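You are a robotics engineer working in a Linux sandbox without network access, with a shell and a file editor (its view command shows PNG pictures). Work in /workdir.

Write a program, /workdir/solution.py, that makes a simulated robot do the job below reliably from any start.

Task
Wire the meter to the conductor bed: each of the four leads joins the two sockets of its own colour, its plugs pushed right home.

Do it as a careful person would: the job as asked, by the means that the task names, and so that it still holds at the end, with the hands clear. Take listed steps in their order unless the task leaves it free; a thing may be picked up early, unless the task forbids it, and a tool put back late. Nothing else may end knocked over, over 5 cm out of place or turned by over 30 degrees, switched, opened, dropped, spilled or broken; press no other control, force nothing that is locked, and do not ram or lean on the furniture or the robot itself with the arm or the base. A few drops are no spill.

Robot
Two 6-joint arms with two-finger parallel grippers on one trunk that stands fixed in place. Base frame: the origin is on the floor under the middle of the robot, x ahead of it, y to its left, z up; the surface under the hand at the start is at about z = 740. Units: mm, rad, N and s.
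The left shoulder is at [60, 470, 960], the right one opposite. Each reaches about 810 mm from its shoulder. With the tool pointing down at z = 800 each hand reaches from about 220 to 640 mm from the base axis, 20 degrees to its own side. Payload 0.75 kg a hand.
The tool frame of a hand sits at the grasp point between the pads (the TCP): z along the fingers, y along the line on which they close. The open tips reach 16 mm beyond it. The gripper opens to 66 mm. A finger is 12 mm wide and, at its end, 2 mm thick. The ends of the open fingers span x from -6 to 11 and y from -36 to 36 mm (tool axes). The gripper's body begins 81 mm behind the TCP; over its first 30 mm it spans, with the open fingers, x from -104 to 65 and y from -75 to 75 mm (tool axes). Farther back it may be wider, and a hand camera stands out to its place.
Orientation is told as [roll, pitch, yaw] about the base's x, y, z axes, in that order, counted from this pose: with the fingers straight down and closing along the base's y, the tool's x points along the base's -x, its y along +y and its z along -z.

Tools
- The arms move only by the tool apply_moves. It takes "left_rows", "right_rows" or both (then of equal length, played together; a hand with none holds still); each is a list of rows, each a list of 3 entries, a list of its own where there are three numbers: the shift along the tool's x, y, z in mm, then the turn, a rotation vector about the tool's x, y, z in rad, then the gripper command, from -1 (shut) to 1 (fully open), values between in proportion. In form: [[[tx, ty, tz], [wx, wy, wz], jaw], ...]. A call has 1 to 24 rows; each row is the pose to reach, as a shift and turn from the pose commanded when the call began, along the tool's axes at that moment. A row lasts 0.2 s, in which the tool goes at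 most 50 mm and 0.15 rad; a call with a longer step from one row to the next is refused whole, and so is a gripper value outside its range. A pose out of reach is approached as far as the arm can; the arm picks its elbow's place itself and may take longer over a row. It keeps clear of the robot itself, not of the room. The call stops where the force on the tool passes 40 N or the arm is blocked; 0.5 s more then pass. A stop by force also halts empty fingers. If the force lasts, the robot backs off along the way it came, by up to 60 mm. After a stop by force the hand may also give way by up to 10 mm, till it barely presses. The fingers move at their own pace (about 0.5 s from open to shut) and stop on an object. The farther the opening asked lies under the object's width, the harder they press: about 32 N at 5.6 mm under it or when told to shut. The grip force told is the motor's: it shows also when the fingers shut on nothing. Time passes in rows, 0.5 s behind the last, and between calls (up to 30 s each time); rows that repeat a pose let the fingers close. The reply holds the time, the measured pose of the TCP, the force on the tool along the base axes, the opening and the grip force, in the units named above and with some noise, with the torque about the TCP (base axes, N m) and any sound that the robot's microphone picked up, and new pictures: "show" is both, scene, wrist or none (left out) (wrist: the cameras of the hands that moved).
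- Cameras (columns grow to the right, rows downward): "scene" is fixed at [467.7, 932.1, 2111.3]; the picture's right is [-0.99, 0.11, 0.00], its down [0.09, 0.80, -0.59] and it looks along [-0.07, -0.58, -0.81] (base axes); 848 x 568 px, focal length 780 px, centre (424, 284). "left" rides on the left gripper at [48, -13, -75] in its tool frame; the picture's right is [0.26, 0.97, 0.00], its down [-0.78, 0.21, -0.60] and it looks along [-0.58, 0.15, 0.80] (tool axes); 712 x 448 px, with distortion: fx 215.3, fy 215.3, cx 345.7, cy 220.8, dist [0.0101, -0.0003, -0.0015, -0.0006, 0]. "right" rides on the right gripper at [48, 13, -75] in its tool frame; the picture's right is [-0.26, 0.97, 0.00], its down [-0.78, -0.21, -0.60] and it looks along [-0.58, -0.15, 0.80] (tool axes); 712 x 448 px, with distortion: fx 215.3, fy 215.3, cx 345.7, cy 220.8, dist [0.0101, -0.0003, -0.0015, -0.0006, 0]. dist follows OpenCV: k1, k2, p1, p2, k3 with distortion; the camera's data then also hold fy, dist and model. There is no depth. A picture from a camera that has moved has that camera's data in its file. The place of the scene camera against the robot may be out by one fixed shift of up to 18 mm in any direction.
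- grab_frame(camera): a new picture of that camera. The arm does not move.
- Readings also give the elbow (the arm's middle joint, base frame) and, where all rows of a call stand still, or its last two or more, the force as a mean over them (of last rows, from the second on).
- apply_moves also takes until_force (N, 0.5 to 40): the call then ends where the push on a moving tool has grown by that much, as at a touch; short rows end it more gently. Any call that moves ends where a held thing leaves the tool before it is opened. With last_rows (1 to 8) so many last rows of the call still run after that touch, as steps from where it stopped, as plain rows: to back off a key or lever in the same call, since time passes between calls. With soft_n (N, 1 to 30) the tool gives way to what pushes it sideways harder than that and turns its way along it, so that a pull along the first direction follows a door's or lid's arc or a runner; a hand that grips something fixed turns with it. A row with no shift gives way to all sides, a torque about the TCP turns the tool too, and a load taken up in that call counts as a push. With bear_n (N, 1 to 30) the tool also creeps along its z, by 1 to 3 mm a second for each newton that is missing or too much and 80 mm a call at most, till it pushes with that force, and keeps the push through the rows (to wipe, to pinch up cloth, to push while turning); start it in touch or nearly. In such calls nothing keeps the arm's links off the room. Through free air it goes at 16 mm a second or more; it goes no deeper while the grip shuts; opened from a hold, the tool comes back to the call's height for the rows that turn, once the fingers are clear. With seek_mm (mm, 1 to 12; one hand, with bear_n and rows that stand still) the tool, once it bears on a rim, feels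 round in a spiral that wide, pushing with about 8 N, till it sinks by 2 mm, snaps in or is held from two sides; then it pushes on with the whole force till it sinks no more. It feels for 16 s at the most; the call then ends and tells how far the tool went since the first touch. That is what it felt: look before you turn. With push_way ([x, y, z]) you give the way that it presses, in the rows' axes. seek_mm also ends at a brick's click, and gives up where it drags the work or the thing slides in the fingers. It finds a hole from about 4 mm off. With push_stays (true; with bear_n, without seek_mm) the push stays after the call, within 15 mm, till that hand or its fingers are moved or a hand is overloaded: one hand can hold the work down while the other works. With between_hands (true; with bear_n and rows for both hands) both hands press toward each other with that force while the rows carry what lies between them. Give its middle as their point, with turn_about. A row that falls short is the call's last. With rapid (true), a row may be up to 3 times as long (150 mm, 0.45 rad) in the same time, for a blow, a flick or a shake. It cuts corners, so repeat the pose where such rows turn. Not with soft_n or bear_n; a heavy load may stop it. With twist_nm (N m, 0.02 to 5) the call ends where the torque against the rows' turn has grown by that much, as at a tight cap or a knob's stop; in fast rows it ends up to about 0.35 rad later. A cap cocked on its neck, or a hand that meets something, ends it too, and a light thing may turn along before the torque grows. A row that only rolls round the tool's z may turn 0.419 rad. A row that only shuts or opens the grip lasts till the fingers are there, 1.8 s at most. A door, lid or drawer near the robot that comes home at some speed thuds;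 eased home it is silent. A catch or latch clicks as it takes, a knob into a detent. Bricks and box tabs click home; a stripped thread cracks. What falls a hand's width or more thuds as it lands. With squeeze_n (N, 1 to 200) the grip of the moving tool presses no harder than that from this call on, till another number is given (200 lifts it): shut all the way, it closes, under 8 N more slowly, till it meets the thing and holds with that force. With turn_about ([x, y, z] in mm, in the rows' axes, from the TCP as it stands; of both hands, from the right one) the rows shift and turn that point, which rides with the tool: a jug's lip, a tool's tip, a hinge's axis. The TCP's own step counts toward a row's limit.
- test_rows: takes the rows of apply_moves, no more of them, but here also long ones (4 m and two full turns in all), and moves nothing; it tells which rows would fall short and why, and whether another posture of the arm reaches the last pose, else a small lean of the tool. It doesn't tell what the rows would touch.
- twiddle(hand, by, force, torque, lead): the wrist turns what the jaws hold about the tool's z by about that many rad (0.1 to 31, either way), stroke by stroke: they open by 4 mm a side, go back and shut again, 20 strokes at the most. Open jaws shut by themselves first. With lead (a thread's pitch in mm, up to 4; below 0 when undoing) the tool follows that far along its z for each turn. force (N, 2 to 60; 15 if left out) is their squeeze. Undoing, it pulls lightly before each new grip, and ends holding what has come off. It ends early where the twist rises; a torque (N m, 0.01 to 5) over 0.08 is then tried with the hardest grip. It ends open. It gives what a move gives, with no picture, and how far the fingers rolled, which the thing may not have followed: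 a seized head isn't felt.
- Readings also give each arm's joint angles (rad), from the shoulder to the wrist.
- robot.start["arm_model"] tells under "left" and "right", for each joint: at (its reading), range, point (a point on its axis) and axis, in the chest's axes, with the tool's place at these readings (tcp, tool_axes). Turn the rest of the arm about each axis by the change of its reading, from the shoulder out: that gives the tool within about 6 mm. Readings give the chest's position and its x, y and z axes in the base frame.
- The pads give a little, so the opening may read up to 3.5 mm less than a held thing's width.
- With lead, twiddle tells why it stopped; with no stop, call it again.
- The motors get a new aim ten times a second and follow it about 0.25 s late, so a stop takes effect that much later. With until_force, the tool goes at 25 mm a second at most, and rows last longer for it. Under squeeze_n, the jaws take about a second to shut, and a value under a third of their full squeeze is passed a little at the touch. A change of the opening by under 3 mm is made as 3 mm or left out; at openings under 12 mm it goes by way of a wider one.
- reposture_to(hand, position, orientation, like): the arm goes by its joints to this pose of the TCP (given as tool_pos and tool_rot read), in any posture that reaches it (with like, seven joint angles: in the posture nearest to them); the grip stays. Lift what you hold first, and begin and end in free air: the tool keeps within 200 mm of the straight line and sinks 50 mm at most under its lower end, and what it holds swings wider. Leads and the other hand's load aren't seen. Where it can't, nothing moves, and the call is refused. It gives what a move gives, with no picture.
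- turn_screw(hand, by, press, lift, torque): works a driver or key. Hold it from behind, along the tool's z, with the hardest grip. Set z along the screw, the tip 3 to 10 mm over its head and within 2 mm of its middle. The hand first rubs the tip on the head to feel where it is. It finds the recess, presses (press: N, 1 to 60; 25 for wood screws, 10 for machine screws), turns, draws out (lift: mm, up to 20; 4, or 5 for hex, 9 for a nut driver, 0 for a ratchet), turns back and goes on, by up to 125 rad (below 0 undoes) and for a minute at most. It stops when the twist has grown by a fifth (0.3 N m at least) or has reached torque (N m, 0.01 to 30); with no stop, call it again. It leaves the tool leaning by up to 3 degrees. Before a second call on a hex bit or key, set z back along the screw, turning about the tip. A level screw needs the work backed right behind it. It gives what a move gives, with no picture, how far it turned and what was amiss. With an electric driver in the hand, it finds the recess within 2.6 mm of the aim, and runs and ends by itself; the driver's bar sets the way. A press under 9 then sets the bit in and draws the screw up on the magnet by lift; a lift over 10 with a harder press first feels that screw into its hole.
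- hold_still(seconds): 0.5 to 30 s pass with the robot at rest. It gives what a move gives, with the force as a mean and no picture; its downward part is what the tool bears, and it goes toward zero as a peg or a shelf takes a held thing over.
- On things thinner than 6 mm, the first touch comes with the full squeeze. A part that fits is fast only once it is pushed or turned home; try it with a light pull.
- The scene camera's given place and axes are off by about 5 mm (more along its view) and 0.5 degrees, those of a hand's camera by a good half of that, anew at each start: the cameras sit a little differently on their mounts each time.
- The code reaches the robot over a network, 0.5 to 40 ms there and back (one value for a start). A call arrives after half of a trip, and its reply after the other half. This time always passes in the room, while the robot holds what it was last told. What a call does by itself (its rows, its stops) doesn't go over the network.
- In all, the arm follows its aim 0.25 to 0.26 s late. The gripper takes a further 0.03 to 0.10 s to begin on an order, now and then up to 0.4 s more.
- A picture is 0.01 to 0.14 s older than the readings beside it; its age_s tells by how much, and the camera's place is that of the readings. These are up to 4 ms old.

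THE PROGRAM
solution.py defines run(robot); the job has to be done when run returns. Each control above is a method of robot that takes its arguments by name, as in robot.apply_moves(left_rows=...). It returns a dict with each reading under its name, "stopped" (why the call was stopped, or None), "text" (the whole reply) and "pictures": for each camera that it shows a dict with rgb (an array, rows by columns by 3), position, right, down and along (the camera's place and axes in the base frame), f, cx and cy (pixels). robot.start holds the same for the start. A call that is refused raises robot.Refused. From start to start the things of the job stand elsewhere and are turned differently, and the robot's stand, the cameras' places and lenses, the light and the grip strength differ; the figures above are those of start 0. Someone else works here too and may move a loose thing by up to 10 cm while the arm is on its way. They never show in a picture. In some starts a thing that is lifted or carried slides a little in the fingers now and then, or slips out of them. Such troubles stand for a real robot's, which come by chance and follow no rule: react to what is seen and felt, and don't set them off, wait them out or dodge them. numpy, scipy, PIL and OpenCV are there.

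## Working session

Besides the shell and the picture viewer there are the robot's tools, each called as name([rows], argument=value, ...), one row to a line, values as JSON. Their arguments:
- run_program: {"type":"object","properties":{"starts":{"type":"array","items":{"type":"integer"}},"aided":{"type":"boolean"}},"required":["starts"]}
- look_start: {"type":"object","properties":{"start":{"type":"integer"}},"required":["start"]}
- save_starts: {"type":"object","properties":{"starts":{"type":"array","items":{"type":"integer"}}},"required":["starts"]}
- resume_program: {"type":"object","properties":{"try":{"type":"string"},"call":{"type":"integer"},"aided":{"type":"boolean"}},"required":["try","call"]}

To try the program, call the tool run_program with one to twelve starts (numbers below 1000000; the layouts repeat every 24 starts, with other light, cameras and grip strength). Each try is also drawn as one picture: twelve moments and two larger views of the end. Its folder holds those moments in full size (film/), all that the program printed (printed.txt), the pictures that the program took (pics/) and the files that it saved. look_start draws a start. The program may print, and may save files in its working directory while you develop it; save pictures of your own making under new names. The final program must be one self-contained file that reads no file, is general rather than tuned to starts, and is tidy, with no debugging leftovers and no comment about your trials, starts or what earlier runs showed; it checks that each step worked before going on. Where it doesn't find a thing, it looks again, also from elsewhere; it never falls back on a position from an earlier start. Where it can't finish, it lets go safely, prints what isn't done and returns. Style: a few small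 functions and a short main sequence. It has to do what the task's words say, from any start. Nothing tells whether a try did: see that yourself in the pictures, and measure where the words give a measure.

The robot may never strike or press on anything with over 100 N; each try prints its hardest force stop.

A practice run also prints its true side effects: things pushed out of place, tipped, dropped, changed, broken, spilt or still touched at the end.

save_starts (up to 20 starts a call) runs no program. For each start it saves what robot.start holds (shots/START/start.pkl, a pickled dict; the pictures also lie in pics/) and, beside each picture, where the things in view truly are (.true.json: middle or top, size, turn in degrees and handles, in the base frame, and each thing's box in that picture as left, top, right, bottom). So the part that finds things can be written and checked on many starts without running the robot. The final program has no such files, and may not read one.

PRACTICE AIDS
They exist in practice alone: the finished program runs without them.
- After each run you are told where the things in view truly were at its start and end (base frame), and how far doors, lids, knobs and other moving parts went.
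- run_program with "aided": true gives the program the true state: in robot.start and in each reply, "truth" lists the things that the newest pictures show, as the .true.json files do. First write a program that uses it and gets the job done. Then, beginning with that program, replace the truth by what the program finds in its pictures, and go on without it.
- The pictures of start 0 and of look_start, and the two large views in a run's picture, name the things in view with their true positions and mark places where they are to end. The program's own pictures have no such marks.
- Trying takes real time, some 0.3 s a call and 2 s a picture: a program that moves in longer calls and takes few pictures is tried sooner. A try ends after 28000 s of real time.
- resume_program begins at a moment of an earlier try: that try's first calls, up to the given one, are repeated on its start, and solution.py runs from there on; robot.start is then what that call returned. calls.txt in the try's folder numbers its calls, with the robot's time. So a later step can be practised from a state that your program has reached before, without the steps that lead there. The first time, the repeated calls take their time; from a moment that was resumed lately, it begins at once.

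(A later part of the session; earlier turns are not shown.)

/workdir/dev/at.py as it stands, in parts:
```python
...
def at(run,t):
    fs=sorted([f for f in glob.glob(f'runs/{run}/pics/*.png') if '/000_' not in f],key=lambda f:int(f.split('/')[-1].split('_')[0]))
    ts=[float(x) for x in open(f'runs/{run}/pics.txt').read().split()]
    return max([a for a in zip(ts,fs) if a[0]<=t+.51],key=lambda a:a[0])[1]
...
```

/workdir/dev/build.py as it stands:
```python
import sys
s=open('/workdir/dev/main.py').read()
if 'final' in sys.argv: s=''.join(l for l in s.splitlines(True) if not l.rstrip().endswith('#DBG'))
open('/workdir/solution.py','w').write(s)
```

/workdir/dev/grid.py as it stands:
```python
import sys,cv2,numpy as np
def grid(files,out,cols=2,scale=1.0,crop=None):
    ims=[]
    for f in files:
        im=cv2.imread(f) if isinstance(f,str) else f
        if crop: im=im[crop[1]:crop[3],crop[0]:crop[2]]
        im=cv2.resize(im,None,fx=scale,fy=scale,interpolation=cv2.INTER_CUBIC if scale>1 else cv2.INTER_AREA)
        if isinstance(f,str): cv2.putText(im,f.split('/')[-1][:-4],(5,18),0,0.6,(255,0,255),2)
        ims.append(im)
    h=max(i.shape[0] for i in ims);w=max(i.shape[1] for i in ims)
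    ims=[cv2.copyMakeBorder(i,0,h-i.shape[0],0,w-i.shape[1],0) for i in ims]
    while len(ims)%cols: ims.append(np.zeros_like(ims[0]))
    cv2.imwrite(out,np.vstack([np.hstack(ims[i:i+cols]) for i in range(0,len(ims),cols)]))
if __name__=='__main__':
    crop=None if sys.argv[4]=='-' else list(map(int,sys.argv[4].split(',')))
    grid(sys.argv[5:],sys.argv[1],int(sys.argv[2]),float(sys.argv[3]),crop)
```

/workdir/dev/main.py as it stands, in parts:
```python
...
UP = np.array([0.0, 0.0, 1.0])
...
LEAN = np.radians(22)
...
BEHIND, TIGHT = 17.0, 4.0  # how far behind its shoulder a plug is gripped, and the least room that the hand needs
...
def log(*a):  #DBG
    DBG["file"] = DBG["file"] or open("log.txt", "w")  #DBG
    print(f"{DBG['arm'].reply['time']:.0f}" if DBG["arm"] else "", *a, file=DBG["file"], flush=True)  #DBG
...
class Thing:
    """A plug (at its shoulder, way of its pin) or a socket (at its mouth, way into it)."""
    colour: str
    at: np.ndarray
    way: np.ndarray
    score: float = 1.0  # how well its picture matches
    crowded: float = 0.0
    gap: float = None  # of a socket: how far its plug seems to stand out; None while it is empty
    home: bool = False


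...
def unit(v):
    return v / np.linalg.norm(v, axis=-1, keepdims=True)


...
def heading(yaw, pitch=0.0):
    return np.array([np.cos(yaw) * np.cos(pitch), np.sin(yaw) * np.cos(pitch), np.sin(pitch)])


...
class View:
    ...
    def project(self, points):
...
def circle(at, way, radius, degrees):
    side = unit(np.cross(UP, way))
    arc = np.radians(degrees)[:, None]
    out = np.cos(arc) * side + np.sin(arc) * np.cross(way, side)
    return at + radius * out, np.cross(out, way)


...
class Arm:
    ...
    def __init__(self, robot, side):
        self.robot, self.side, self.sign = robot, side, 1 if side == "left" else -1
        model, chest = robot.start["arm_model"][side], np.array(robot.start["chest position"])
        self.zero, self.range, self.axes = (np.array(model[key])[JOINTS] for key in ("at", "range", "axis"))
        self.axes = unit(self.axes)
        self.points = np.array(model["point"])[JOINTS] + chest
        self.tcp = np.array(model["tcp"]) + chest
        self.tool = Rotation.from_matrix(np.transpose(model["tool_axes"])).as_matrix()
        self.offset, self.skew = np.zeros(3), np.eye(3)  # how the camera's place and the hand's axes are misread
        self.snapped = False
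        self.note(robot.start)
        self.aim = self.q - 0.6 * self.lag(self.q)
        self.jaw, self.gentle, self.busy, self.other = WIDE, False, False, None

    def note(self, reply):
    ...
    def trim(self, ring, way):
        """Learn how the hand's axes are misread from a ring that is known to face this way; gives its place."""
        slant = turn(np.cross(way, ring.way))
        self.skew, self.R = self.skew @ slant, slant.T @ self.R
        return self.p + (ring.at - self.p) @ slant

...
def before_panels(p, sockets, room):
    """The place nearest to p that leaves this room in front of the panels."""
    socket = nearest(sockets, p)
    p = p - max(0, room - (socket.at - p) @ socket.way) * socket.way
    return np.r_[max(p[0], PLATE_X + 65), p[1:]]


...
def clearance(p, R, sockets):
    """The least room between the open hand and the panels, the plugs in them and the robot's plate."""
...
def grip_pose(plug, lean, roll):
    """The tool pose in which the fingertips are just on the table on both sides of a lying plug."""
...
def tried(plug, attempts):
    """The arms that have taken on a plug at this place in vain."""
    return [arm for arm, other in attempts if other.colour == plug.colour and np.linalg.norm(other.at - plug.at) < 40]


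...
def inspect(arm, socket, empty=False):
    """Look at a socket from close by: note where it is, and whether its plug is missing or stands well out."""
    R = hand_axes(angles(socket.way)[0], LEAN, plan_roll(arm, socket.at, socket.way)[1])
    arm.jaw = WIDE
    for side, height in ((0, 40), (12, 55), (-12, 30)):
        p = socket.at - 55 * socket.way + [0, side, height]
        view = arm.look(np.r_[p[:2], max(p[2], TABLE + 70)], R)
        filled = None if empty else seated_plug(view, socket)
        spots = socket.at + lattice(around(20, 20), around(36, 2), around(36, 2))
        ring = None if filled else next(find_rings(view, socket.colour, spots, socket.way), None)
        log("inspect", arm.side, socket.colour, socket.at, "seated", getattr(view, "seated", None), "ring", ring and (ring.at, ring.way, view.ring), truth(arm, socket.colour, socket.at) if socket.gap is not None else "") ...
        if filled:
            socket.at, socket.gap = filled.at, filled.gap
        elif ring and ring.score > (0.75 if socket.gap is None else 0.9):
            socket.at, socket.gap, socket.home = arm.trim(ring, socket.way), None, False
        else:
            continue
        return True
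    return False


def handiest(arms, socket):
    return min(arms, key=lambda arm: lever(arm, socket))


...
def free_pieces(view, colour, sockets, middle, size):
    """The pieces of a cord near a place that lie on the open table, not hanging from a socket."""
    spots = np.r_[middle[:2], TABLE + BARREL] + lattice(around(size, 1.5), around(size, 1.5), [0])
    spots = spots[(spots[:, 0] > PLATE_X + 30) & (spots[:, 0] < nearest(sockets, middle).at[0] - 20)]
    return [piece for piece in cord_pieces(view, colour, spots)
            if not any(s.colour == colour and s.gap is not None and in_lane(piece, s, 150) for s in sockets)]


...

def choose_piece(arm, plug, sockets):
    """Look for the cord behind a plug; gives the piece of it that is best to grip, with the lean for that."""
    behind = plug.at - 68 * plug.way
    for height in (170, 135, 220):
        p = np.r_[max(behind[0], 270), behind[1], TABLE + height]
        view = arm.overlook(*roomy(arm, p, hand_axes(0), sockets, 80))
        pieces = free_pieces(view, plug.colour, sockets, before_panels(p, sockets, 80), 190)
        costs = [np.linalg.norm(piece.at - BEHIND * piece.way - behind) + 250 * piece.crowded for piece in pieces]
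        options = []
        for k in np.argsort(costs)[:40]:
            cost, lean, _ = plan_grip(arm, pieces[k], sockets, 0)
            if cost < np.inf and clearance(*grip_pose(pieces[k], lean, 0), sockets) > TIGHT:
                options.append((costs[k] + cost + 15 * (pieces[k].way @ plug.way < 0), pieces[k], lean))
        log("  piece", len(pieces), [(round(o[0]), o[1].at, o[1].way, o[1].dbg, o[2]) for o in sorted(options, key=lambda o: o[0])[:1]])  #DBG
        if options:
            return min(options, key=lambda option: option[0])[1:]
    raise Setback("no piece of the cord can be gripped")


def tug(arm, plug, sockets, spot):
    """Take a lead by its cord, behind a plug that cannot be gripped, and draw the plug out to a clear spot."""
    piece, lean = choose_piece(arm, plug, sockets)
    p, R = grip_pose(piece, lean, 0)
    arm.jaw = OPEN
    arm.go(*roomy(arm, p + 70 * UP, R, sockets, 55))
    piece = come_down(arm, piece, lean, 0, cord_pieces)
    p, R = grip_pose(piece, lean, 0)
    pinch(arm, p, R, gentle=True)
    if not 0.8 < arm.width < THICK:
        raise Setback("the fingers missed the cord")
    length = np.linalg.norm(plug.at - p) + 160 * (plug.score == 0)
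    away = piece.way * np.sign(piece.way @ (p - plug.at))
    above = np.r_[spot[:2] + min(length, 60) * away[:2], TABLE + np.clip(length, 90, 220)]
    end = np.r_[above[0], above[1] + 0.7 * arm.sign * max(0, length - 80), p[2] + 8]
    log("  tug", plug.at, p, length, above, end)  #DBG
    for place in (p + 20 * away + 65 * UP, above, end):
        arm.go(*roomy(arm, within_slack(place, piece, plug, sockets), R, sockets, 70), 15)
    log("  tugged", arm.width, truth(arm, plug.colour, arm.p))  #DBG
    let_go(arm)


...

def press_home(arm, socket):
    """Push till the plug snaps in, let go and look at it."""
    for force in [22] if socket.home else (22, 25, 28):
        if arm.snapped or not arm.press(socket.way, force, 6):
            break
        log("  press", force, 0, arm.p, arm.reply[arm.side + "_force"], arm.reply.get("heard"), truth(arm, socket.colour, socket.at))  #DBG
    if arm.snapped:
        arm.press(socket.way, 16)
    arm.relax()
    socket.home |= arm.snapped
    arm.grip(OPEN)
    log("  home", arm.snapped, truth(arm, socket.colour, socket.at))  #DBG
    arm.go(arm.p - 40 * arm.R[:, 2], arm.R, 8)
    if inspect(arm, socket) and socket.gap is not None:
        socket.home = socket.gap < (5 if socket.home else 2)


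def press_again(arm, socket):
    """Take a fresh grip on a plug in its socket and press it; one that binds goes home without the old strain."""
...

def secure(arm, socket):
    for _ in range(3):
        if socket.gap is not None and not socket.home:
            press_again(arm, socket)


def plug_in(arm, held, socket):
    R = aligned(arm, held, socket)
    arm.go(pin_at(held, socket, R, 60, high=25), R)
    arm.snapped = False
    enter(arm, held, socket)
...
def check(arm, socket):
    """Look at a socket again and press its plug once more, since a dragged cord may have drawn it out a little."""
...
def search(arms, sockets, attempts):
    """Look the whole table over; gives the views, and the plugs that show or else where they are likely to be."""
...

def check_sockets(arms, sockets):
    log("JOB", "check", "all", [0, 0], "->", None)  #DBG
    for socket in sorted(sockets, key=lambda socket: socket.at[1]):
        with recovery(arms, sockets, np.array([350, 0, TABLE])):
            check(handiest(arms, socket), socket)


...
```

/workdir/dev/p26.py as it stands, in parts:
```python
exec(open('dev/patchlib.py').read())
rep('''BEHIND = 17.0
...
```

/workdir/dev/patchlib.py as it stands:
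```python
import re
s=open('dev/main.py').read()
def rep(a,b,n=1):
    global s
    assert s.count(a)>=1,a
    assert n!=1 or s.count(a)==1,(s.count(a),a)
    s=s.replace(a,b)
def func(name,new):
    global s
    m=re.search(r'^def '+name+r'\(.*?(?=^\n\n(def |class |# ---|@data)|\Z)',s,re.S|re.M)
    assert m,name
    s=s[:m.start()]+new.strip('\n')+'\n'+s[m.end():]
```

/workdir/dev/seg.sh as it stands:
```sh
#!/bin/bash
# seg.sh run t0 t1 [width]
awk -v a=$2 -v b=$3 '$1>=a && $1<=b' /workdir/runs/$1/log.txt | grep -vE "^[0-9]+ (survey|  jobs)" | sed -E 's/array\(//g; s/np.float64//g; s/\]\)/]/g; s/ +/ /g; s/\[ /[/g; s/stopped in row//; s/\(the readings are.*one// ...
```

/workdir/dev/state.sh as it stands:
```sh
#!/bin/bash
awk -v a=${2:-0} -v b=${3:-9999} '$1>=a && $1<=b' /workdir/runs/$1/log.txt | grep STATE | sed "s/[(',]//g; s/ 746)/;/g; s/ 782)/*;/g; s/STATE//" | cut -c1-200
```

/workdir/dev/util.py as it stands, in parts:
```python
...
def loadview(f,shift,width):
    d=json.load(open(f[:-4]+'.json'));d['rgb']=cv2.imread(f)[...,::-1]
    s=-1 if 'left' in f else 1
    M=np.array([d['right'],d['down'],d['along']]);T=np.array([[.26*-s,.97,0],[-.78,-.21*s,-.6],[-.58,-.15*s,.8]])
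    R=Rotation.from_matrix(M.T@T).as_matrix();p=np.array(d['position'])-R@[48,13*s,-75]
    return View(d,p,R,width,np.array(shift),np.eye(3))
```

```bash
cd /workdir && cat dev/pics.py dev/at.py
```

```text
# pics.py run t0 t1 [cols scale] : pictures taken between two sim times (pics.txt if there, else approx)
import sys,json,glob,os
sys.path.insert(0,'dev')
from grid import grid
import cv2,numpy as np
run,t0,t1=sys.argv[1],float(sys.argv[2]),float(sys.argv[3])
fs=sorted([f for f in glob.glob(f'runs/{run}/pics/*.png') if '/000_' not in f],key=lambda f:int(f.split('/')[-1].split('_')[0]))
calls=[float(l.split()[1]) for l in open(f'runs/{run}/calls.txt')]
n=np.array([int(f.split('/')[-1].split('_')[0]) for f in fs])
if os.path.exists(f'runs/{run}/pics.txt'): ts=[float(x) for x in open(f'runs/{run}/pics.txt').read().split()]
else: ts=np.interp(n*len(calls)/(n[-1]+2),np.arange(1,len(calls)+1),calls)
ims=[]
for f,t in zip(fs,ts):
    if t0<=t<=t1:
        im=cv2.imread(f);im=cv2.rotate(im,cv2.ROTATE_180) if 'scene' not in f else im
        cv2.putText(im,f"{f.split('/')[-1][:-4]} t={t:.0f}",(5,25),0,.9,(255,0,255),2);ims.append(im)
grid(ims,'view/a.png',int(sys.argv[4]) if len(sys.argv)>4 else 3,float(sys.argv[5]) if len(sys.argv)>5 else .7)
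print(len(ims))
# at.py pattern dt cols scale run... : picture nearest to each log line matching the pattern
import sys,glob,cv2,re
sys.path.insert(0,'dev')
from grid import grid
def at(run,t):
    fs=sorted([f for f in glob.glob(f'runs/{run}/pics/*.png') if '/000_' not in f],key=lambda f:int(f.split('/')[-1].split('_')[0]))
    ts=[float(x) for x in open(f'runs/{run}/pics.txt').read().split()]
    return max([a for a in zip(ts,fs) if a[0]<=t+.51],key=lambda a:a[0])[1]
if __name__=='__main__':
    ims=[]
    for run in sys.argv[5:]:
        for l in open(f'runs/{run}/log.txt'):
            if re.search(sys.argv[1],l):
                t=float(l.split()[0])
                for dt in map(float,sys.argv[2].split(',')):
                    f=at(run,t+dt); im=cv2.imread(f)
                    im=cv2.rotate(im,cv2.ROTATE_180)[100:,156:556].copy() if 'scene' not in f else im[100:448,250:650].copy()
                    cv2.putText(im,f"{run[4:]} {f.split('/')[-1][:3]} t{t:.0f}",(5,25),0,.8,(255,0,255),2); ims.append(im)
    grid(ims,'view/a.png',int(sys.argv[3]),float(sys.argv[4]));print(len(ims))
```

```bash
cd /workdir && python3 dev/at.py "piece [0-9]" 0,6 4 0.95 026_start48
```

```text
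20
```

View /workdir/view/a.png

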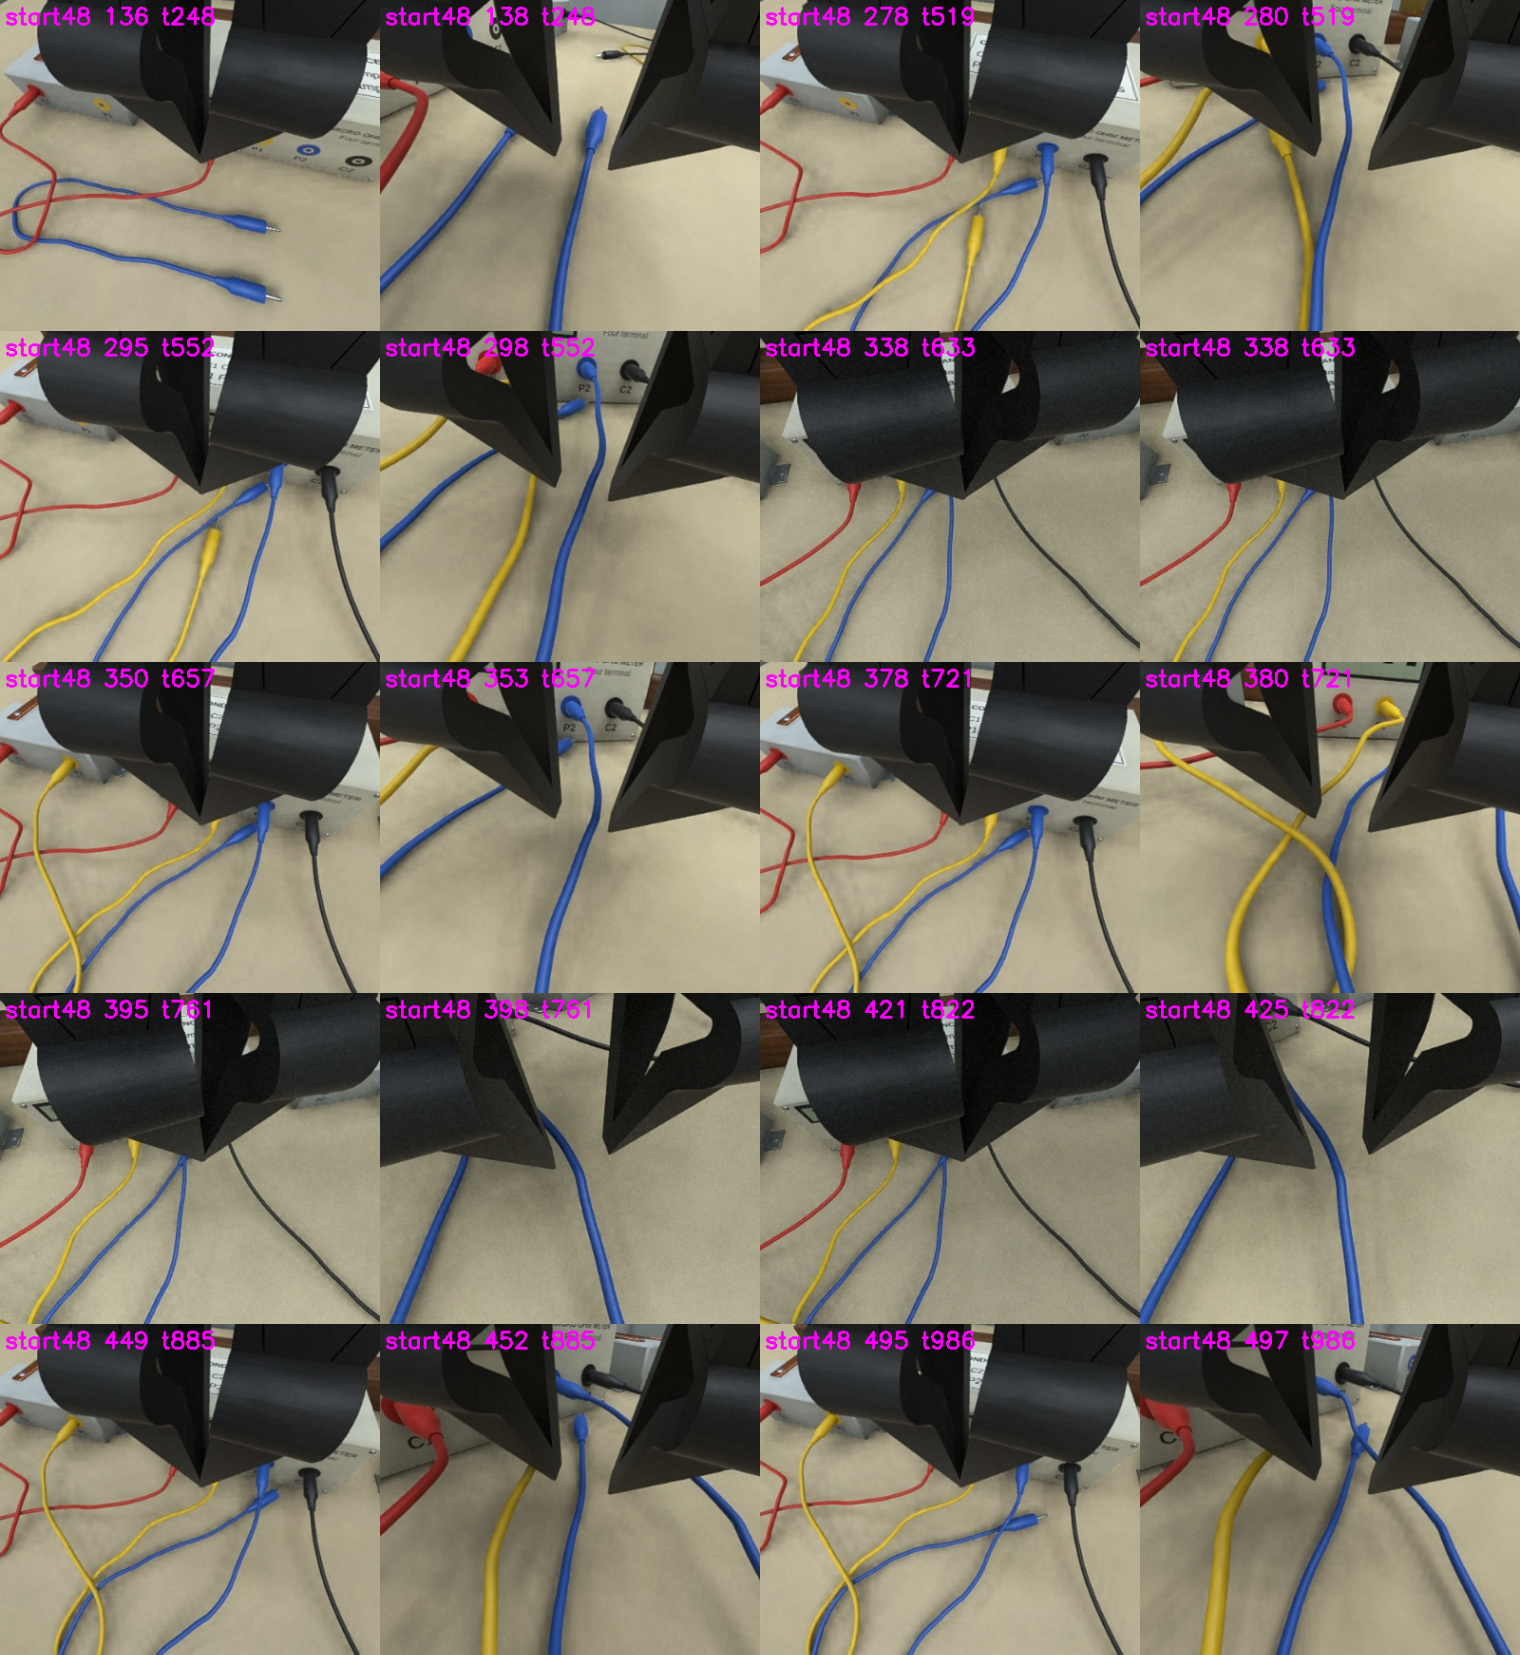

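```bash
cd /workdir && for r in 12 28 30 32 33 48; do echo == $r; grep -E -B1 "STOP" runs/026_start$r/log.txt | grep -v "^--" | sed -E 's/array\(//g; s/ +/ /g; s/\(the readings.*one//; s/stopped in row//' | cut -c1-130 | paste - - ; done; cat dev/t27.py
```

```text
== 12
335 down 2.5 [ 4.37 -1.85 5.61] [-11.0, -26.0, 24.8]	337 STOP  1 (right hand): the force on the tool passed its limit at 40 N  [276.2 16.2 758.1]
== 28
101 press 25 0 [498.6 23.6 794.1] [-28.1, 12.6, -1.7] None ([514.0, 25.0, 782.0], 88, 82.0)	104 STOP  13 (left hand): the force on the tool passed its limit at 40 N  [501. 23.2 794. ]
131 down 5.5 [ 1.3 0.29 -1.37] [-2.8, 3.7, 17.7]	133 STOP  1 (left hand): the force on the tool passed its limit at 40 N  [355.9 108.4 758.4]
358 press 25 0 [493.3 -28.8 792.8] [-29.6, -12.8, 0.6] None ([509.0, -26.0, 784.0], 85, -85.0)	362 STOP  15 (right hand): the force on the tool passed its limit at 40 N  [493.8 -28.4 792.6]
== 30
78 down 5.5 [ 2.4 -0.28 -1.6 ] [-9.0, 9.4, 19.6]	79 STOP  1 (left hand): the force on the tool passed its limit at 46 N  [336.3 187.3 755.4]
589 press 25 0 [491.8 -27. 794.9] [-20.9, 3.3, 1.8] None ([512.0, -25.0, 783.0], 88, 84.0)	590 STOP  3 (left hand): the force on the tool passed its limit at 40 N  [491.8 -27.4 794.6]
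== 32
313 down 2.5 [-1.01 1.46 -1.04] [2.0, 1.5, 11.1]	314 STOP  1 (left hand): the force on the tool passed its limit at 40 N  [287.9 119.3 757.5]
560 down 2.5 [-1.1 -1.6 -0.81] [-5.3, -3.6, 13.9]	561 STOP  1 (right hand): the force on the tool passed its limit at 40 N  [ 437. -255.2 757.7]
== 33
468 down 2.5 [-0.44 3.46 1.01] [-10.5, 19.3, 14.7]	469 STOP  1 (left hand): the force on the tool passed its limit at 40 N  [344.1 -90.1 761.6]
614 press 22 0 [507.5 -12.5 795. ] [-17.0, -0.5, 3.5] None ([512.0, -25.0, 783.0], 88, 84.0)	616 STOP  4 (left hand): the force on the tool passed its limit at 40 N  [506.4 -12.6 795.7]
629 press 22 0 [500.8 -14.4 794.5] [-23.9, 7.9, 3.2] None ([512.0, -26.0, 782.0], 91, 97.0)	630 STOP  3 (left hand): the force on the tool passed its limit at 40 N  [500. -14.5 795.4]
644 press 22 0 [500.6 -14.3 794.7] [-17.1, 0.7, 5.0] None ([512.0, -26.0, 782.0], 91, 96.0)	645 STOP  5 (left hand): the force on the tool passed its limit at 40 N  [499.7 -14.4 795.5]
650 inspect left blue [528.12 -19.71 786.82] seated [520.2 -18.96 787. -0.02 -0. 6.99 1. 0.96] ring None ([511.0, -25.0, 782.0], 9	657 STOP  9 (left hand): the force on the tool passed its limit at 40 N  [498.2 -14.6 795.5]
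== 48
364 press 25 0 [494.1 30.5 799. ] [-31.3, -17.7, 1.7] None ([512.0, 25.0, 783.0], 87, -84.0)	365 STOP  3 (right hand): the force on the tool passed its limit at 40 N  [494.1 32.1 798.5]
417 held [13.4 -0.99 -3.56 0.02 0.02 0.93 0.8 ] 12.0 0.0	419 STOP  5 (left hand): the force on the tool passed its limit at 40 N  [417.7 72.1 833.4]
471 press 22 0 [495.6 -19.4 795.9] [-23.0, 7.8, 2.9] None ([510.0, -25.0, 783.0], 86, 78.0)	472 STOP  4 (left hand): the force on the tool passed its limit at 40 N  [495.4 -19.6 796. ]
929 shut [2.54 1.28 3.61] 10.3 33.1	931 STOP  4 (right hand): the held thing left the tool; the commanded pose is now the measured one [440.5 -12.5 775.7]
# t27.py colour run:t ... : redo lying_plugs on the picture at that time
exec(open('dev/main.py').read()); exec(open('dev/util.py').read())
from at import at
def off(run,side):
    for l in open(f'runs/{run}/log.txt'):
        w=l.replace('[',' ').replace(']',' ').split()
        if w[1]==side: return np.array(w[2:5],float)
ims=[]
for a in sys.argv[2:]:
    run,t=a.split(':');f=at(run,float(t))
    v=loadview(f,off(run,'left' if 'left' in f else 'right'),26)
    spots=np.r_[v.p[:2],746]+lattice(around(70,2),around(70,2),[0])
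    ps=lying_plugs(v,sys.argv[1],spots)
    print(a,f[-14:],[(p.at.round(),int(np.degrees(angles(p.way)[0])),p.dbg) for p in ps])
    L=[(v.project(plug_outline(v.eye,p.at,p.way)[0]),0,np.ones(47,bool),0) for p in ps]
    ims.append(cv2.rotate(draw(v,L,(230,70,490,330),2),cv2.ROTATE_180))
grid(ims,'view/a.png',4,.85)
```

```bash
cd /workdir && dev/state.sh 026_start28 500 800; dev/seg.sh 026_start28 560 620 200 | grep -v STATE; echo; dev/state.sh 026_start33 500 830; dev/seg.sh 026_start33 578 765 190 | grep -vE "STATE|again|down|sight|piece"
```

```text
507  [blu 393 -29; blu 517 -280*; red 517 25*; red 517 280*; bla 405 -75 747) bla 517 -380*; yel 517 -25*; yel 327 9;]
560  [blu 481 -11; blu 517 -280*; red 517 25*; red 517 280*; bla 517 -380*; yel 517 -25*; yel 517 180*;]
580  [blu 517 -280*; red 517 25*; red 517 280*; bla 426 51 747) bla 517 -380*; yel 517 -25*; yel 517 180*;]
600  [blu 517 -280*; red 517 25*; red 517 280*; bla 426 51 747) bla 517 -380*; yel 517 -25*; yel 517 180*;]
620  [blu 517 -280*; red 517 25*; red 517 280*; bla 426 51 747) bla 517 -380*; yel 517 -25*; yel 517 180*;]
658  [blu 379 -16 748) blu 517 -280*; red 517 25*; red 517 280*; bla 414 40; bla 517 -380*; yel 517 -25*; yel 517 180*;]
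701  [blu 517 -75*; blu 517 -280*; red 517 25*; red 517 280*; bla 413 39; bla 517 -380*; yel 517 -25*; yel 517 180*;]
734  [blu 517 -75*; blu 517 -280*; red 517 25*; red 517 280*; bla 412 37; bla 517 -380*; yel 517 -25*; yel 517 180*;]
800  [blu 517 -75*; blu 517 -280*; red 517 25*; red 517 280*; bla 517 -125*; bla 517 -380*; yel 517 -25*; yel 517 180*;]
560 JOB right black [415. -72.52 746.2 ] -> [521.96 -126.42 785.45]
568 again 60 [] ([517.0, -380.0, 782.0], 90, -89.0)
569 again 130 [] ([426.0, 51.0, 747.0], 83, 80.0)
569 SETBACK the plug is not where it was seen
580 JOB right black [432.69 44.4 746.2 ] -> [521.96 -126.42 785.45]
586 again 60 [] ([426.0, 51.0, 747.0], 83, 80.0)
588 again 130 [] ([426.0, 51.0, 747.0], 83, 80.0)
588 SETBACK the plug is not where it was seen
600 JOB right black [432.01 44.45 746.2 ] -> [521.96 -126.42 785.45]
606 again 60 [] ([426.0, 51.0, 747.0], 83, 80.0)
607 again 130 [] ([426.0, 51.0, 747.0], 83, 80.0)
607 SETBACK the plug is not where it was seen
620 JOB right blue [487.96 -6.97 746.2 ] -> [523.08 -75.48 785.8 ]

510  [blu 450 162; blu 492 128; red 517 330*; red 517 75*; bla 517 -75*; bla 517 -330*; yel 517 25*; yel 517 230*;]
536  [blu 450 162; blu 492 128; red 517 330*; red 517 75*; bla 517 -75*; bla 517 -330*; yel 517 25*; yel 517 230*;]
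578  [blu 346 56 747) blu 493 127; red 517 330*; red 517 75*; bla 517 -75*; bla 517 -330*; yel 517 25*; yel 517 230*;]
669  [blu 511 -25*; blu 507 105; red 517 330*; red 517 75*; bla 517 -75*; bla 517 -330*; yel 517 25*; yel 517 230*;]
704  [blu 511 -25*; blu 372 21 748) red 517 330*; red 517 75*; bla 517 -75*; bla 517 -330*; yel 517 25*; yel 517 230*;]
764  [blu 511 -25*; blu 432 -129 747) red 517 330*; red 517 75*; bla 517 -75*; yel 517 25*; yel 517 230*;]
822  [blu 511 -25*; blu 517 -230*; red 517 330*; red 517 75*; bla 517 -75*; bla 517 -330*; yel 517 25*; yel 517 230*;]
578 JOB left blue [327.37 36.57 746.2 ] -> [528.24 -17.06 789.85]
586 grip 0.0 [22. 0.] room 44 0.05
592 shut [1.64 -1.21 -1.82] 11.4 32.9
594 held [15.69 0.43 -0.59 -0.02 -0. 0.93 0.84] 11.4 0.0
601 held [14.73 -0.01 0.39 -0. -0. 0.92 0.79] 11.4
610 enter [0. -0.5] [0.77 0.3 -0.77] [2.46 -0.22 -0.17] [6.11 -0.2 0.28] [9.97 0.26 0.73] [-26.2, 11.8, -0.6] ([510.0, -25.0, 783.0], 88, 82.0)
614 press 22 0 [507.5 -12.5 795. ] [-17.0, -0.5, 3.5] None ([512.0, -25.0, 783.0], 88, 84.0)
616 STOP  4 (left hand): the force on the tool passed its limit at 40 N  [506.4 -12.6 795.7]
618 home False ([512.0, -25.0, 782.0], 91, 93.0)
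620 inspect left blue [529.26 -15.41 785.82] seated [521.23 -18.89 787.21 -0.01 0. 6.91 0.98 1. ] ring None ([512.0, -25.0, 782.0], 91, 93.0)
629 press 22 0 [500.8 -14.4 794.5] [-23.9, 7.9, 3.2] None ([512.0, -26.0, 782.0], 91, 97.0)
630 STOP  3 (left hand): the force on the tool passed its limit at 40 N  [500. -14.5 795.4]
632 home False ([512.0, -25.0, 782.0], 91, 92.0)
635 inspect left blue [528.14 -18.94 787.23] seated [520.85 -19.59 786.83 -0.02 -0. 7.27 1. 0.98] ring None ([512.0, -25.0, 782.0], 91, 92.0)
644 press 22 0 [500.6 -14.3 794.7] [-17.1, 0.7, 5.0] None ([512.0, -26.0, 782.0], 91, 96.0)
645 STOP  5 (left hand): the force on the tool passed its limit at 40 N  [499.7 -14.4 795.5]
647 home False ([511.0, -25.0, 782.0], 91, 92.0)
650 inspect left blue [528.12 -19.71 786.82] seated [520.2 -18.96 787. -0.02 -0. 6.99 1. 0.96] ring None ([511.0, -25.0, 782.0], 91, 92.0)
657 STOP  9 (left hand): the force on the tool passed its limit at 40 N  [498.2 -14.6 795.5]
659 home False ([511.0, -25.0, 782.0], 91, 92.0)
662 inspect left blue [527.18 -19.06 787. ] seated [519.99 -19.08 786.73 -0.02 -0. 8.14 0.98 0.93] ring None ([511.0, -25.0, 782.0], 91, 92.0)
669 JOB left blue [516.1 85.82 746.2 ] -> None
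673 grip 66.86 [22. 30.] room 3 0.5
673 HEMMED
687 shut [1.96 -2.25 -0.54] 3.2 11.9
687 tug [514.57 107.89 745.6 ] [445.54 153.45 757.64] 83.59 [290. 10. 830.] [290. 12.51 765.64]
694 tugged 3.1 ([360.0, 27.0, 747.0], 86, -70.0)
704 JOB right blue [381.73 11.95 746.2 ] -> [525.04 -230.34 784.73]
711 grip 0.0 [22. 0.] room 63 0.22
719 shut [4.83 -1.94 -5.85] 11.4 33.1
722 held [20.87 -0.75 3.05 0.23 0.01 0.77 0.8 ] 11.4 0.0
726 held [19.86 -0.51 3.46 0.23 0. 0.81 0.8 ] 11.4
739 enter [0. -0.5] [1.14 0.93 0.12] [3.59 -1.58 0.56] [4.08 -1.14 0.38] [6.68 -1.23 1.92] [8.38 -0.88 2.48] [-16.5, -0.6, 3.9] ([506.0, -230.0, 785.0], 81, -173.0)
743 press 22 0 [495.4 -229.6 794.8] [-25.0, -3.8, 3.6] None ([507.0, -230.0, 786.0], 79, -174.0)
747 press 25 0 [495.9 -229.5 794.9] [-24.3, 0.0, 2.1] None ([507.0, -230.0, 786.0], 79, -175.0)
751 press 28 0 [496.5 -229.2 795.4] [-25.0, 0.9, 2.2] None ([507.0, -230.0, 786.0], 78, -175.0)
754 home False ([432.0, -129.0, 747.0], 84, -102.0)
757 inspect right blue [526.19 -228.27 785.88] seated None ring ([524.88, -229.65, 783.58], [1. , 0.02, -0.02], [1. , 1. , 0.04]) ([432.0, -129.0, 747.0], 84, -102.0)
764 JOB right blue [449.99 -136.36 746.2 ] -> [525.49 -229.75 784.41]
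```

```bash
cd /workdir && cat > dev/p27.py <<'EOF'
exec(open('dev/patchlib.py').read())
rep('''def choose_piece(arm, plug, sockets):''','''def detour(piece, plug):
    """How far a piece of cord is from lying just behind a plug, with a toll on the bends that would join them."""
    chord = (plug.at - 15 * plug.way - piece.at + BEHIND * piece.way)[:2] + 1e-6
    bends = np.arccos(np.clip([unit(chord) @ plug.way[:2], abs(unit(chord) @ piece.way[:2])], -1, 1))
    return abs(np.linalg.norm(chord) - 53) + 1.5 * np.linalg.norm(chord) * bends @ bends


def choose_piece(arm, plug, sockets):''')
rep('''        costs = [np.linalg.norm(piece.at - BEHIND * piece.way - behind) + 250 * piece.crowded for piece in pieces]
''','''        costs = [detour(piece, plug) + 200 * piece.crowded + 70 * len(tried(piece, arm.tugs)) for piece in pieces]
''')
rep('''    piece, lean = choose_piece(arm, plug, sockets)
    p, R''','''    piece, lean = choose_piece(arm, plug, sockets)
    arm.tugs.append((arm, piece))
    p, R''')
rep('''        self.snapped = False
        self.note(robot.start)''','''        self.snapped, self.tugs = False, []
        self.note(robot.start)''')
rep('''    home: bool = False
''','''    snapped: bool = False
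    home: bool = False
''')
rep('''            socket.at, socket.gap, socket.home = arm.trim(ring, socket.way), None, False
''','''            socket.at, socket.gap = arm.trim(ring, socket.way), None
            socket.snapped = socket.home = False
''')
rep('''    socket.home |= arm.snapped
''','''    socket.home |= arm.snapped
    socket.snapped |= arm.snapped
''')
func('secure','')
rep('''    press_home(arm, socket)
    secure(arm, socket)
''','''    press_home(arm, socket)
    if socket.gap is not None and not socket.home:
        secure(handiest((arm, arm.other), socket), socket)
''')
func('check','''
def secure(arm, socket):
    """Look at a socket again and press its plug at least once more, and further while it seems to stand out."""
    inspect(arm, socket)
    for tries in range(3):
        if socket.gap is not None and not (tries and socket.home):
            socket.home &= socket.gap < 5
            press_again(arm, socket)
    socket.home |= socket.snapped and socket.gap < 6
''')
rep('''def check_sockets(arms, sockets):
''','''def check_sockets(arms, sockets):
    """Go over all the plugs again, since a dragged cord may have drawn one out a little."""
''')
rep('''            check(handiest(arms, socket), socket)''','''            secure(handiest(arms, socket), socket)''')
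s=re.sub(r'\n{4,}','\n\n\n',s)
open('dev/main.py','w').write(s)
EOF
python3 dev/p27.py && sed -n '/^def press_again/,/^def recover/p' dev/main.py; sed -n 1,40p dev/util.py
```

```text
def press_again(arm, socket):
    """Take a fresh grip on a plug in its socket and press it; one that binds goes home without the old strain."""
    held = Thing(socket.colour, GRIP + BEHIND * pin_way(LEAN), pin_way(LEAN))
    R = aligned(arm, held, socket)
    p = pin_at(held, socket, R, max(socket.gap, 2) - PIN, high=-1)
    arm.jaw, arm.snapped = OPEN, False
    arm.go(p - 30 * R[:, 2], R)
    arm.go(p, R, 6)
    arm.grip(0)
    if not arm.holds():
        socket.home = False
        raise Setback("the fingers missed the plug")
    press_home(arm, socket)


def plug_in(arm, held, socket):
    R = aligned(arm, held, socket)
    arm.go(pin_at(held, socket, R, 60, high=25), R)
    arm.snapped = False
    enter(arm, held, socket)
    socket.gap = 5.0
    press_home(arm, socket)
    if socket.gap is not None and not socket.home:
        secure(handiest((arm, arm.other), socket), socket)


def secure(arm, socket):
    """Look at a socket again and press its plug at least once more, and further while it seems to stand out."""
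    inspect(arm, socket)
    for tries in range(3):
        if socket.gap is not None and not (tries and socket.home):
            socket.home &= socket.gap < 5
            press_again(arm, socket)
    socket.home |= socket.snapped and socket.gap < 6


def recover(arm, sockets, spot):
import sys;sys.path.insert(0,'dev')
from grid import grid
np.set_printoptions(precision=2,suppress=True,linewidth=200)
def mkview(r,side,shift=np.zeros(3)):
    R=Rotation.from_euler('xyz',r[side+'_tool_rot']).as_matrix()@DOWN
    return View(r['pictures'][side],np.array(r[side+'_tool_pos']),R,r[side+"_width"],shift,np.eye(3))
def calib(r,side):
    v=mkview(r,side);x,q=fit(v,v.tint['black'],lambda x:finger_outline(v,x),np.zeros(3),[10,10,10],(20,12,6,3,2),masked=False);return x,q
def draw(v,lasts,crop=None,scale=1,mask=True):
    im=v.rgb[...,::-1].astype(np.uint8).copy()
    if mask:
        for c in cv2.findContours(v.free.astype(np.uint8),cv2.RETR_LIST,cv2.CHAIN_APPROX_NONE)[0]: cv2.polylines(im,[c],True,(255,255,0),1)
    x0,y0,x1,y1=crop or (0,0,712,448);im=cv2.resize(im[y0:y1,x0:x1],None,fx=scale,fy=scale,interpolation=cv2.INTER_CUBIC)
    for uv,found,used,miss in lasts:
        for u,ok in zip(uv,used): cv2.circle(im,tuple((((u-[x0,y0]+.5)*scale-.5)*4).round().astype(int).tolist()),4 if scale<2 else 6,(0,255,0) if ok else (255,0,255),-1,cv2.LINE_AA,2)
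    return im
import json
def loadview(f,shift,width):
    d=json.load(open(f[:-4]+'.json'));d['rgb']=cv2.imread(f)[...,::-1]
    s=-1 if 'left' in f else 1
    M=np.array([d['right'],d['down'],d['along']]);T=np.array([[.26*-s,.97,0],[-.78,-.21*s,-.6],[-.58,-.15*s,.8]])
    R=Rotation.from_matrix(M.T@T).as_matrix();p=np.array(d['position'])-R@[48,13*s,-75]
    return View(d,p,R,width,np.array(shift),np.eye(3))
```

```bash
cd /workdir && cat > dev/t31.py <<'EOF'
exec(open('dev/main.py').read()); exec(open('dev/util.py').read())
from at import at
import re,glob
from numpy import array
def off(run,side):
    for l in open(f'runs/{run}/log.txt'):
        w=l.replace('[',' ').replace(']',' ').split()
        if w[1]==side: return np.array(w[2:5],float)
ims=[]
for run in sys.argv[1:]:
    plug=None;state=[]
    for l in open(f'runs/{run}/log.txt'):
        t=float(l.split()[0])
        if ' sockets ' in l: S=eval(l[l.index('['):l.rindex(')]')+2])
        if 'STATE' in l: state=eval(l[l.index('['):])
        if ' JOB ' in l: colour=l.split()[3];plug=None
        if 'again 60 [(' in l:
            m=re.search(r'array\((\[.*?\])\), (-?\d+)',l);plug=Thing(colour,np.array(eval(m[1])),heading(np.radians(float(m[2]))))
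        if re.search(r'piece \d+ \[\(',l) and plug:
            socks=[Thing(c,p,heading(0),gap=1 if any(abs(s[2]-p[1])<20 and s[3]>775 for s in state) else None) for c,p in S]
            f=at(run,t);v=loadview(f,off(run,'left' if 'left' in f else 'right'),0)
            old=[np.array(eval(x)) for x in re.findall(r'array\((\[.*?\])\)',l)[:2]]
            ps=[p for p in free_pieces(v,colour,socks,before_panels(v.p,socks,80),190) if max(clearance(*grip_pose(p,a,0),socks) for a in (LEAN,.14,-.14))>4]
            new=min(ps,key=lambda p:detour(p,plug)+200*p.crowded)
            im=v.rgb[...,::-1].astype(np.uint8).copy()
            P=lambda p:tuple(v.project(p).round().astype(int).tolist())
            cv2.line(im,P(plug.at),P(plug.at-43*plug.way),(255,0,255),1)
            cv2.circle(im,P(old[0]-17*old[1]-4*UP),9,(0,0,255),2);cv2.circle(im,P(new.at-17*new.way-4*UP),5,(0,200,0),2)
            im=cv2.rotate(im,cv2.ROTATE_180)[170:,176:536].copy()
            cv2.putText(im,f"{run[:3]}_{run[9:]} t{t:.0f}",(5,20),0,.6,(255,0,255),2);ims.append(im)
grid(ims,'view/a.png',5,.9);print(len(ims))
EOF
python3 dev/t31.py $(cd runs; ls -d 026_start* 025_start5 025_start12)
```

```text
30
```

View /workdir/view/a.png

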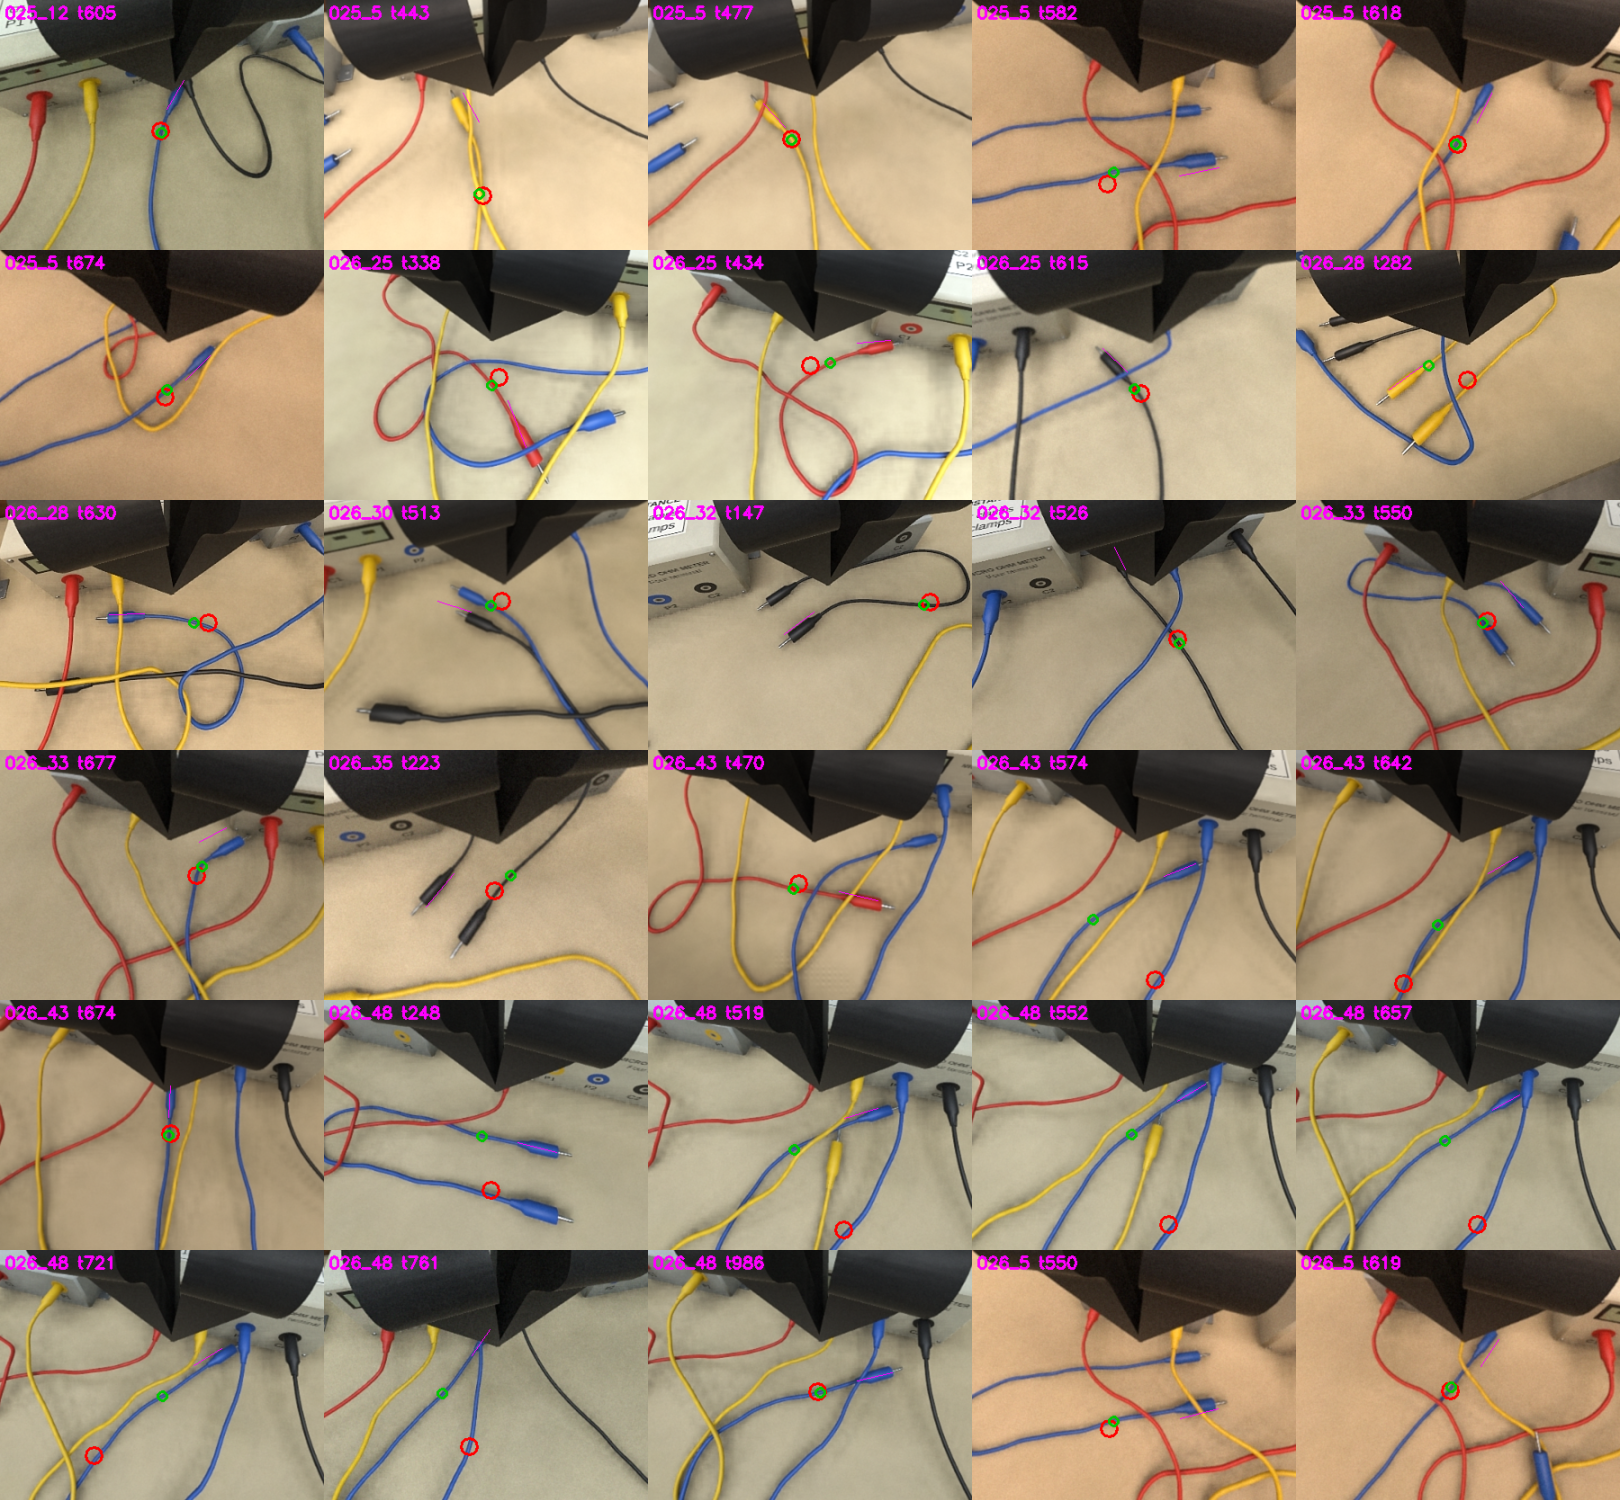

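```bash
cd /workdir && python3 dev/build.py && python3 -c "import ast;ast.parse(open('solution.py').read())" && cp dev/main.py dev/main_027.py
```

```text
(no output)
```

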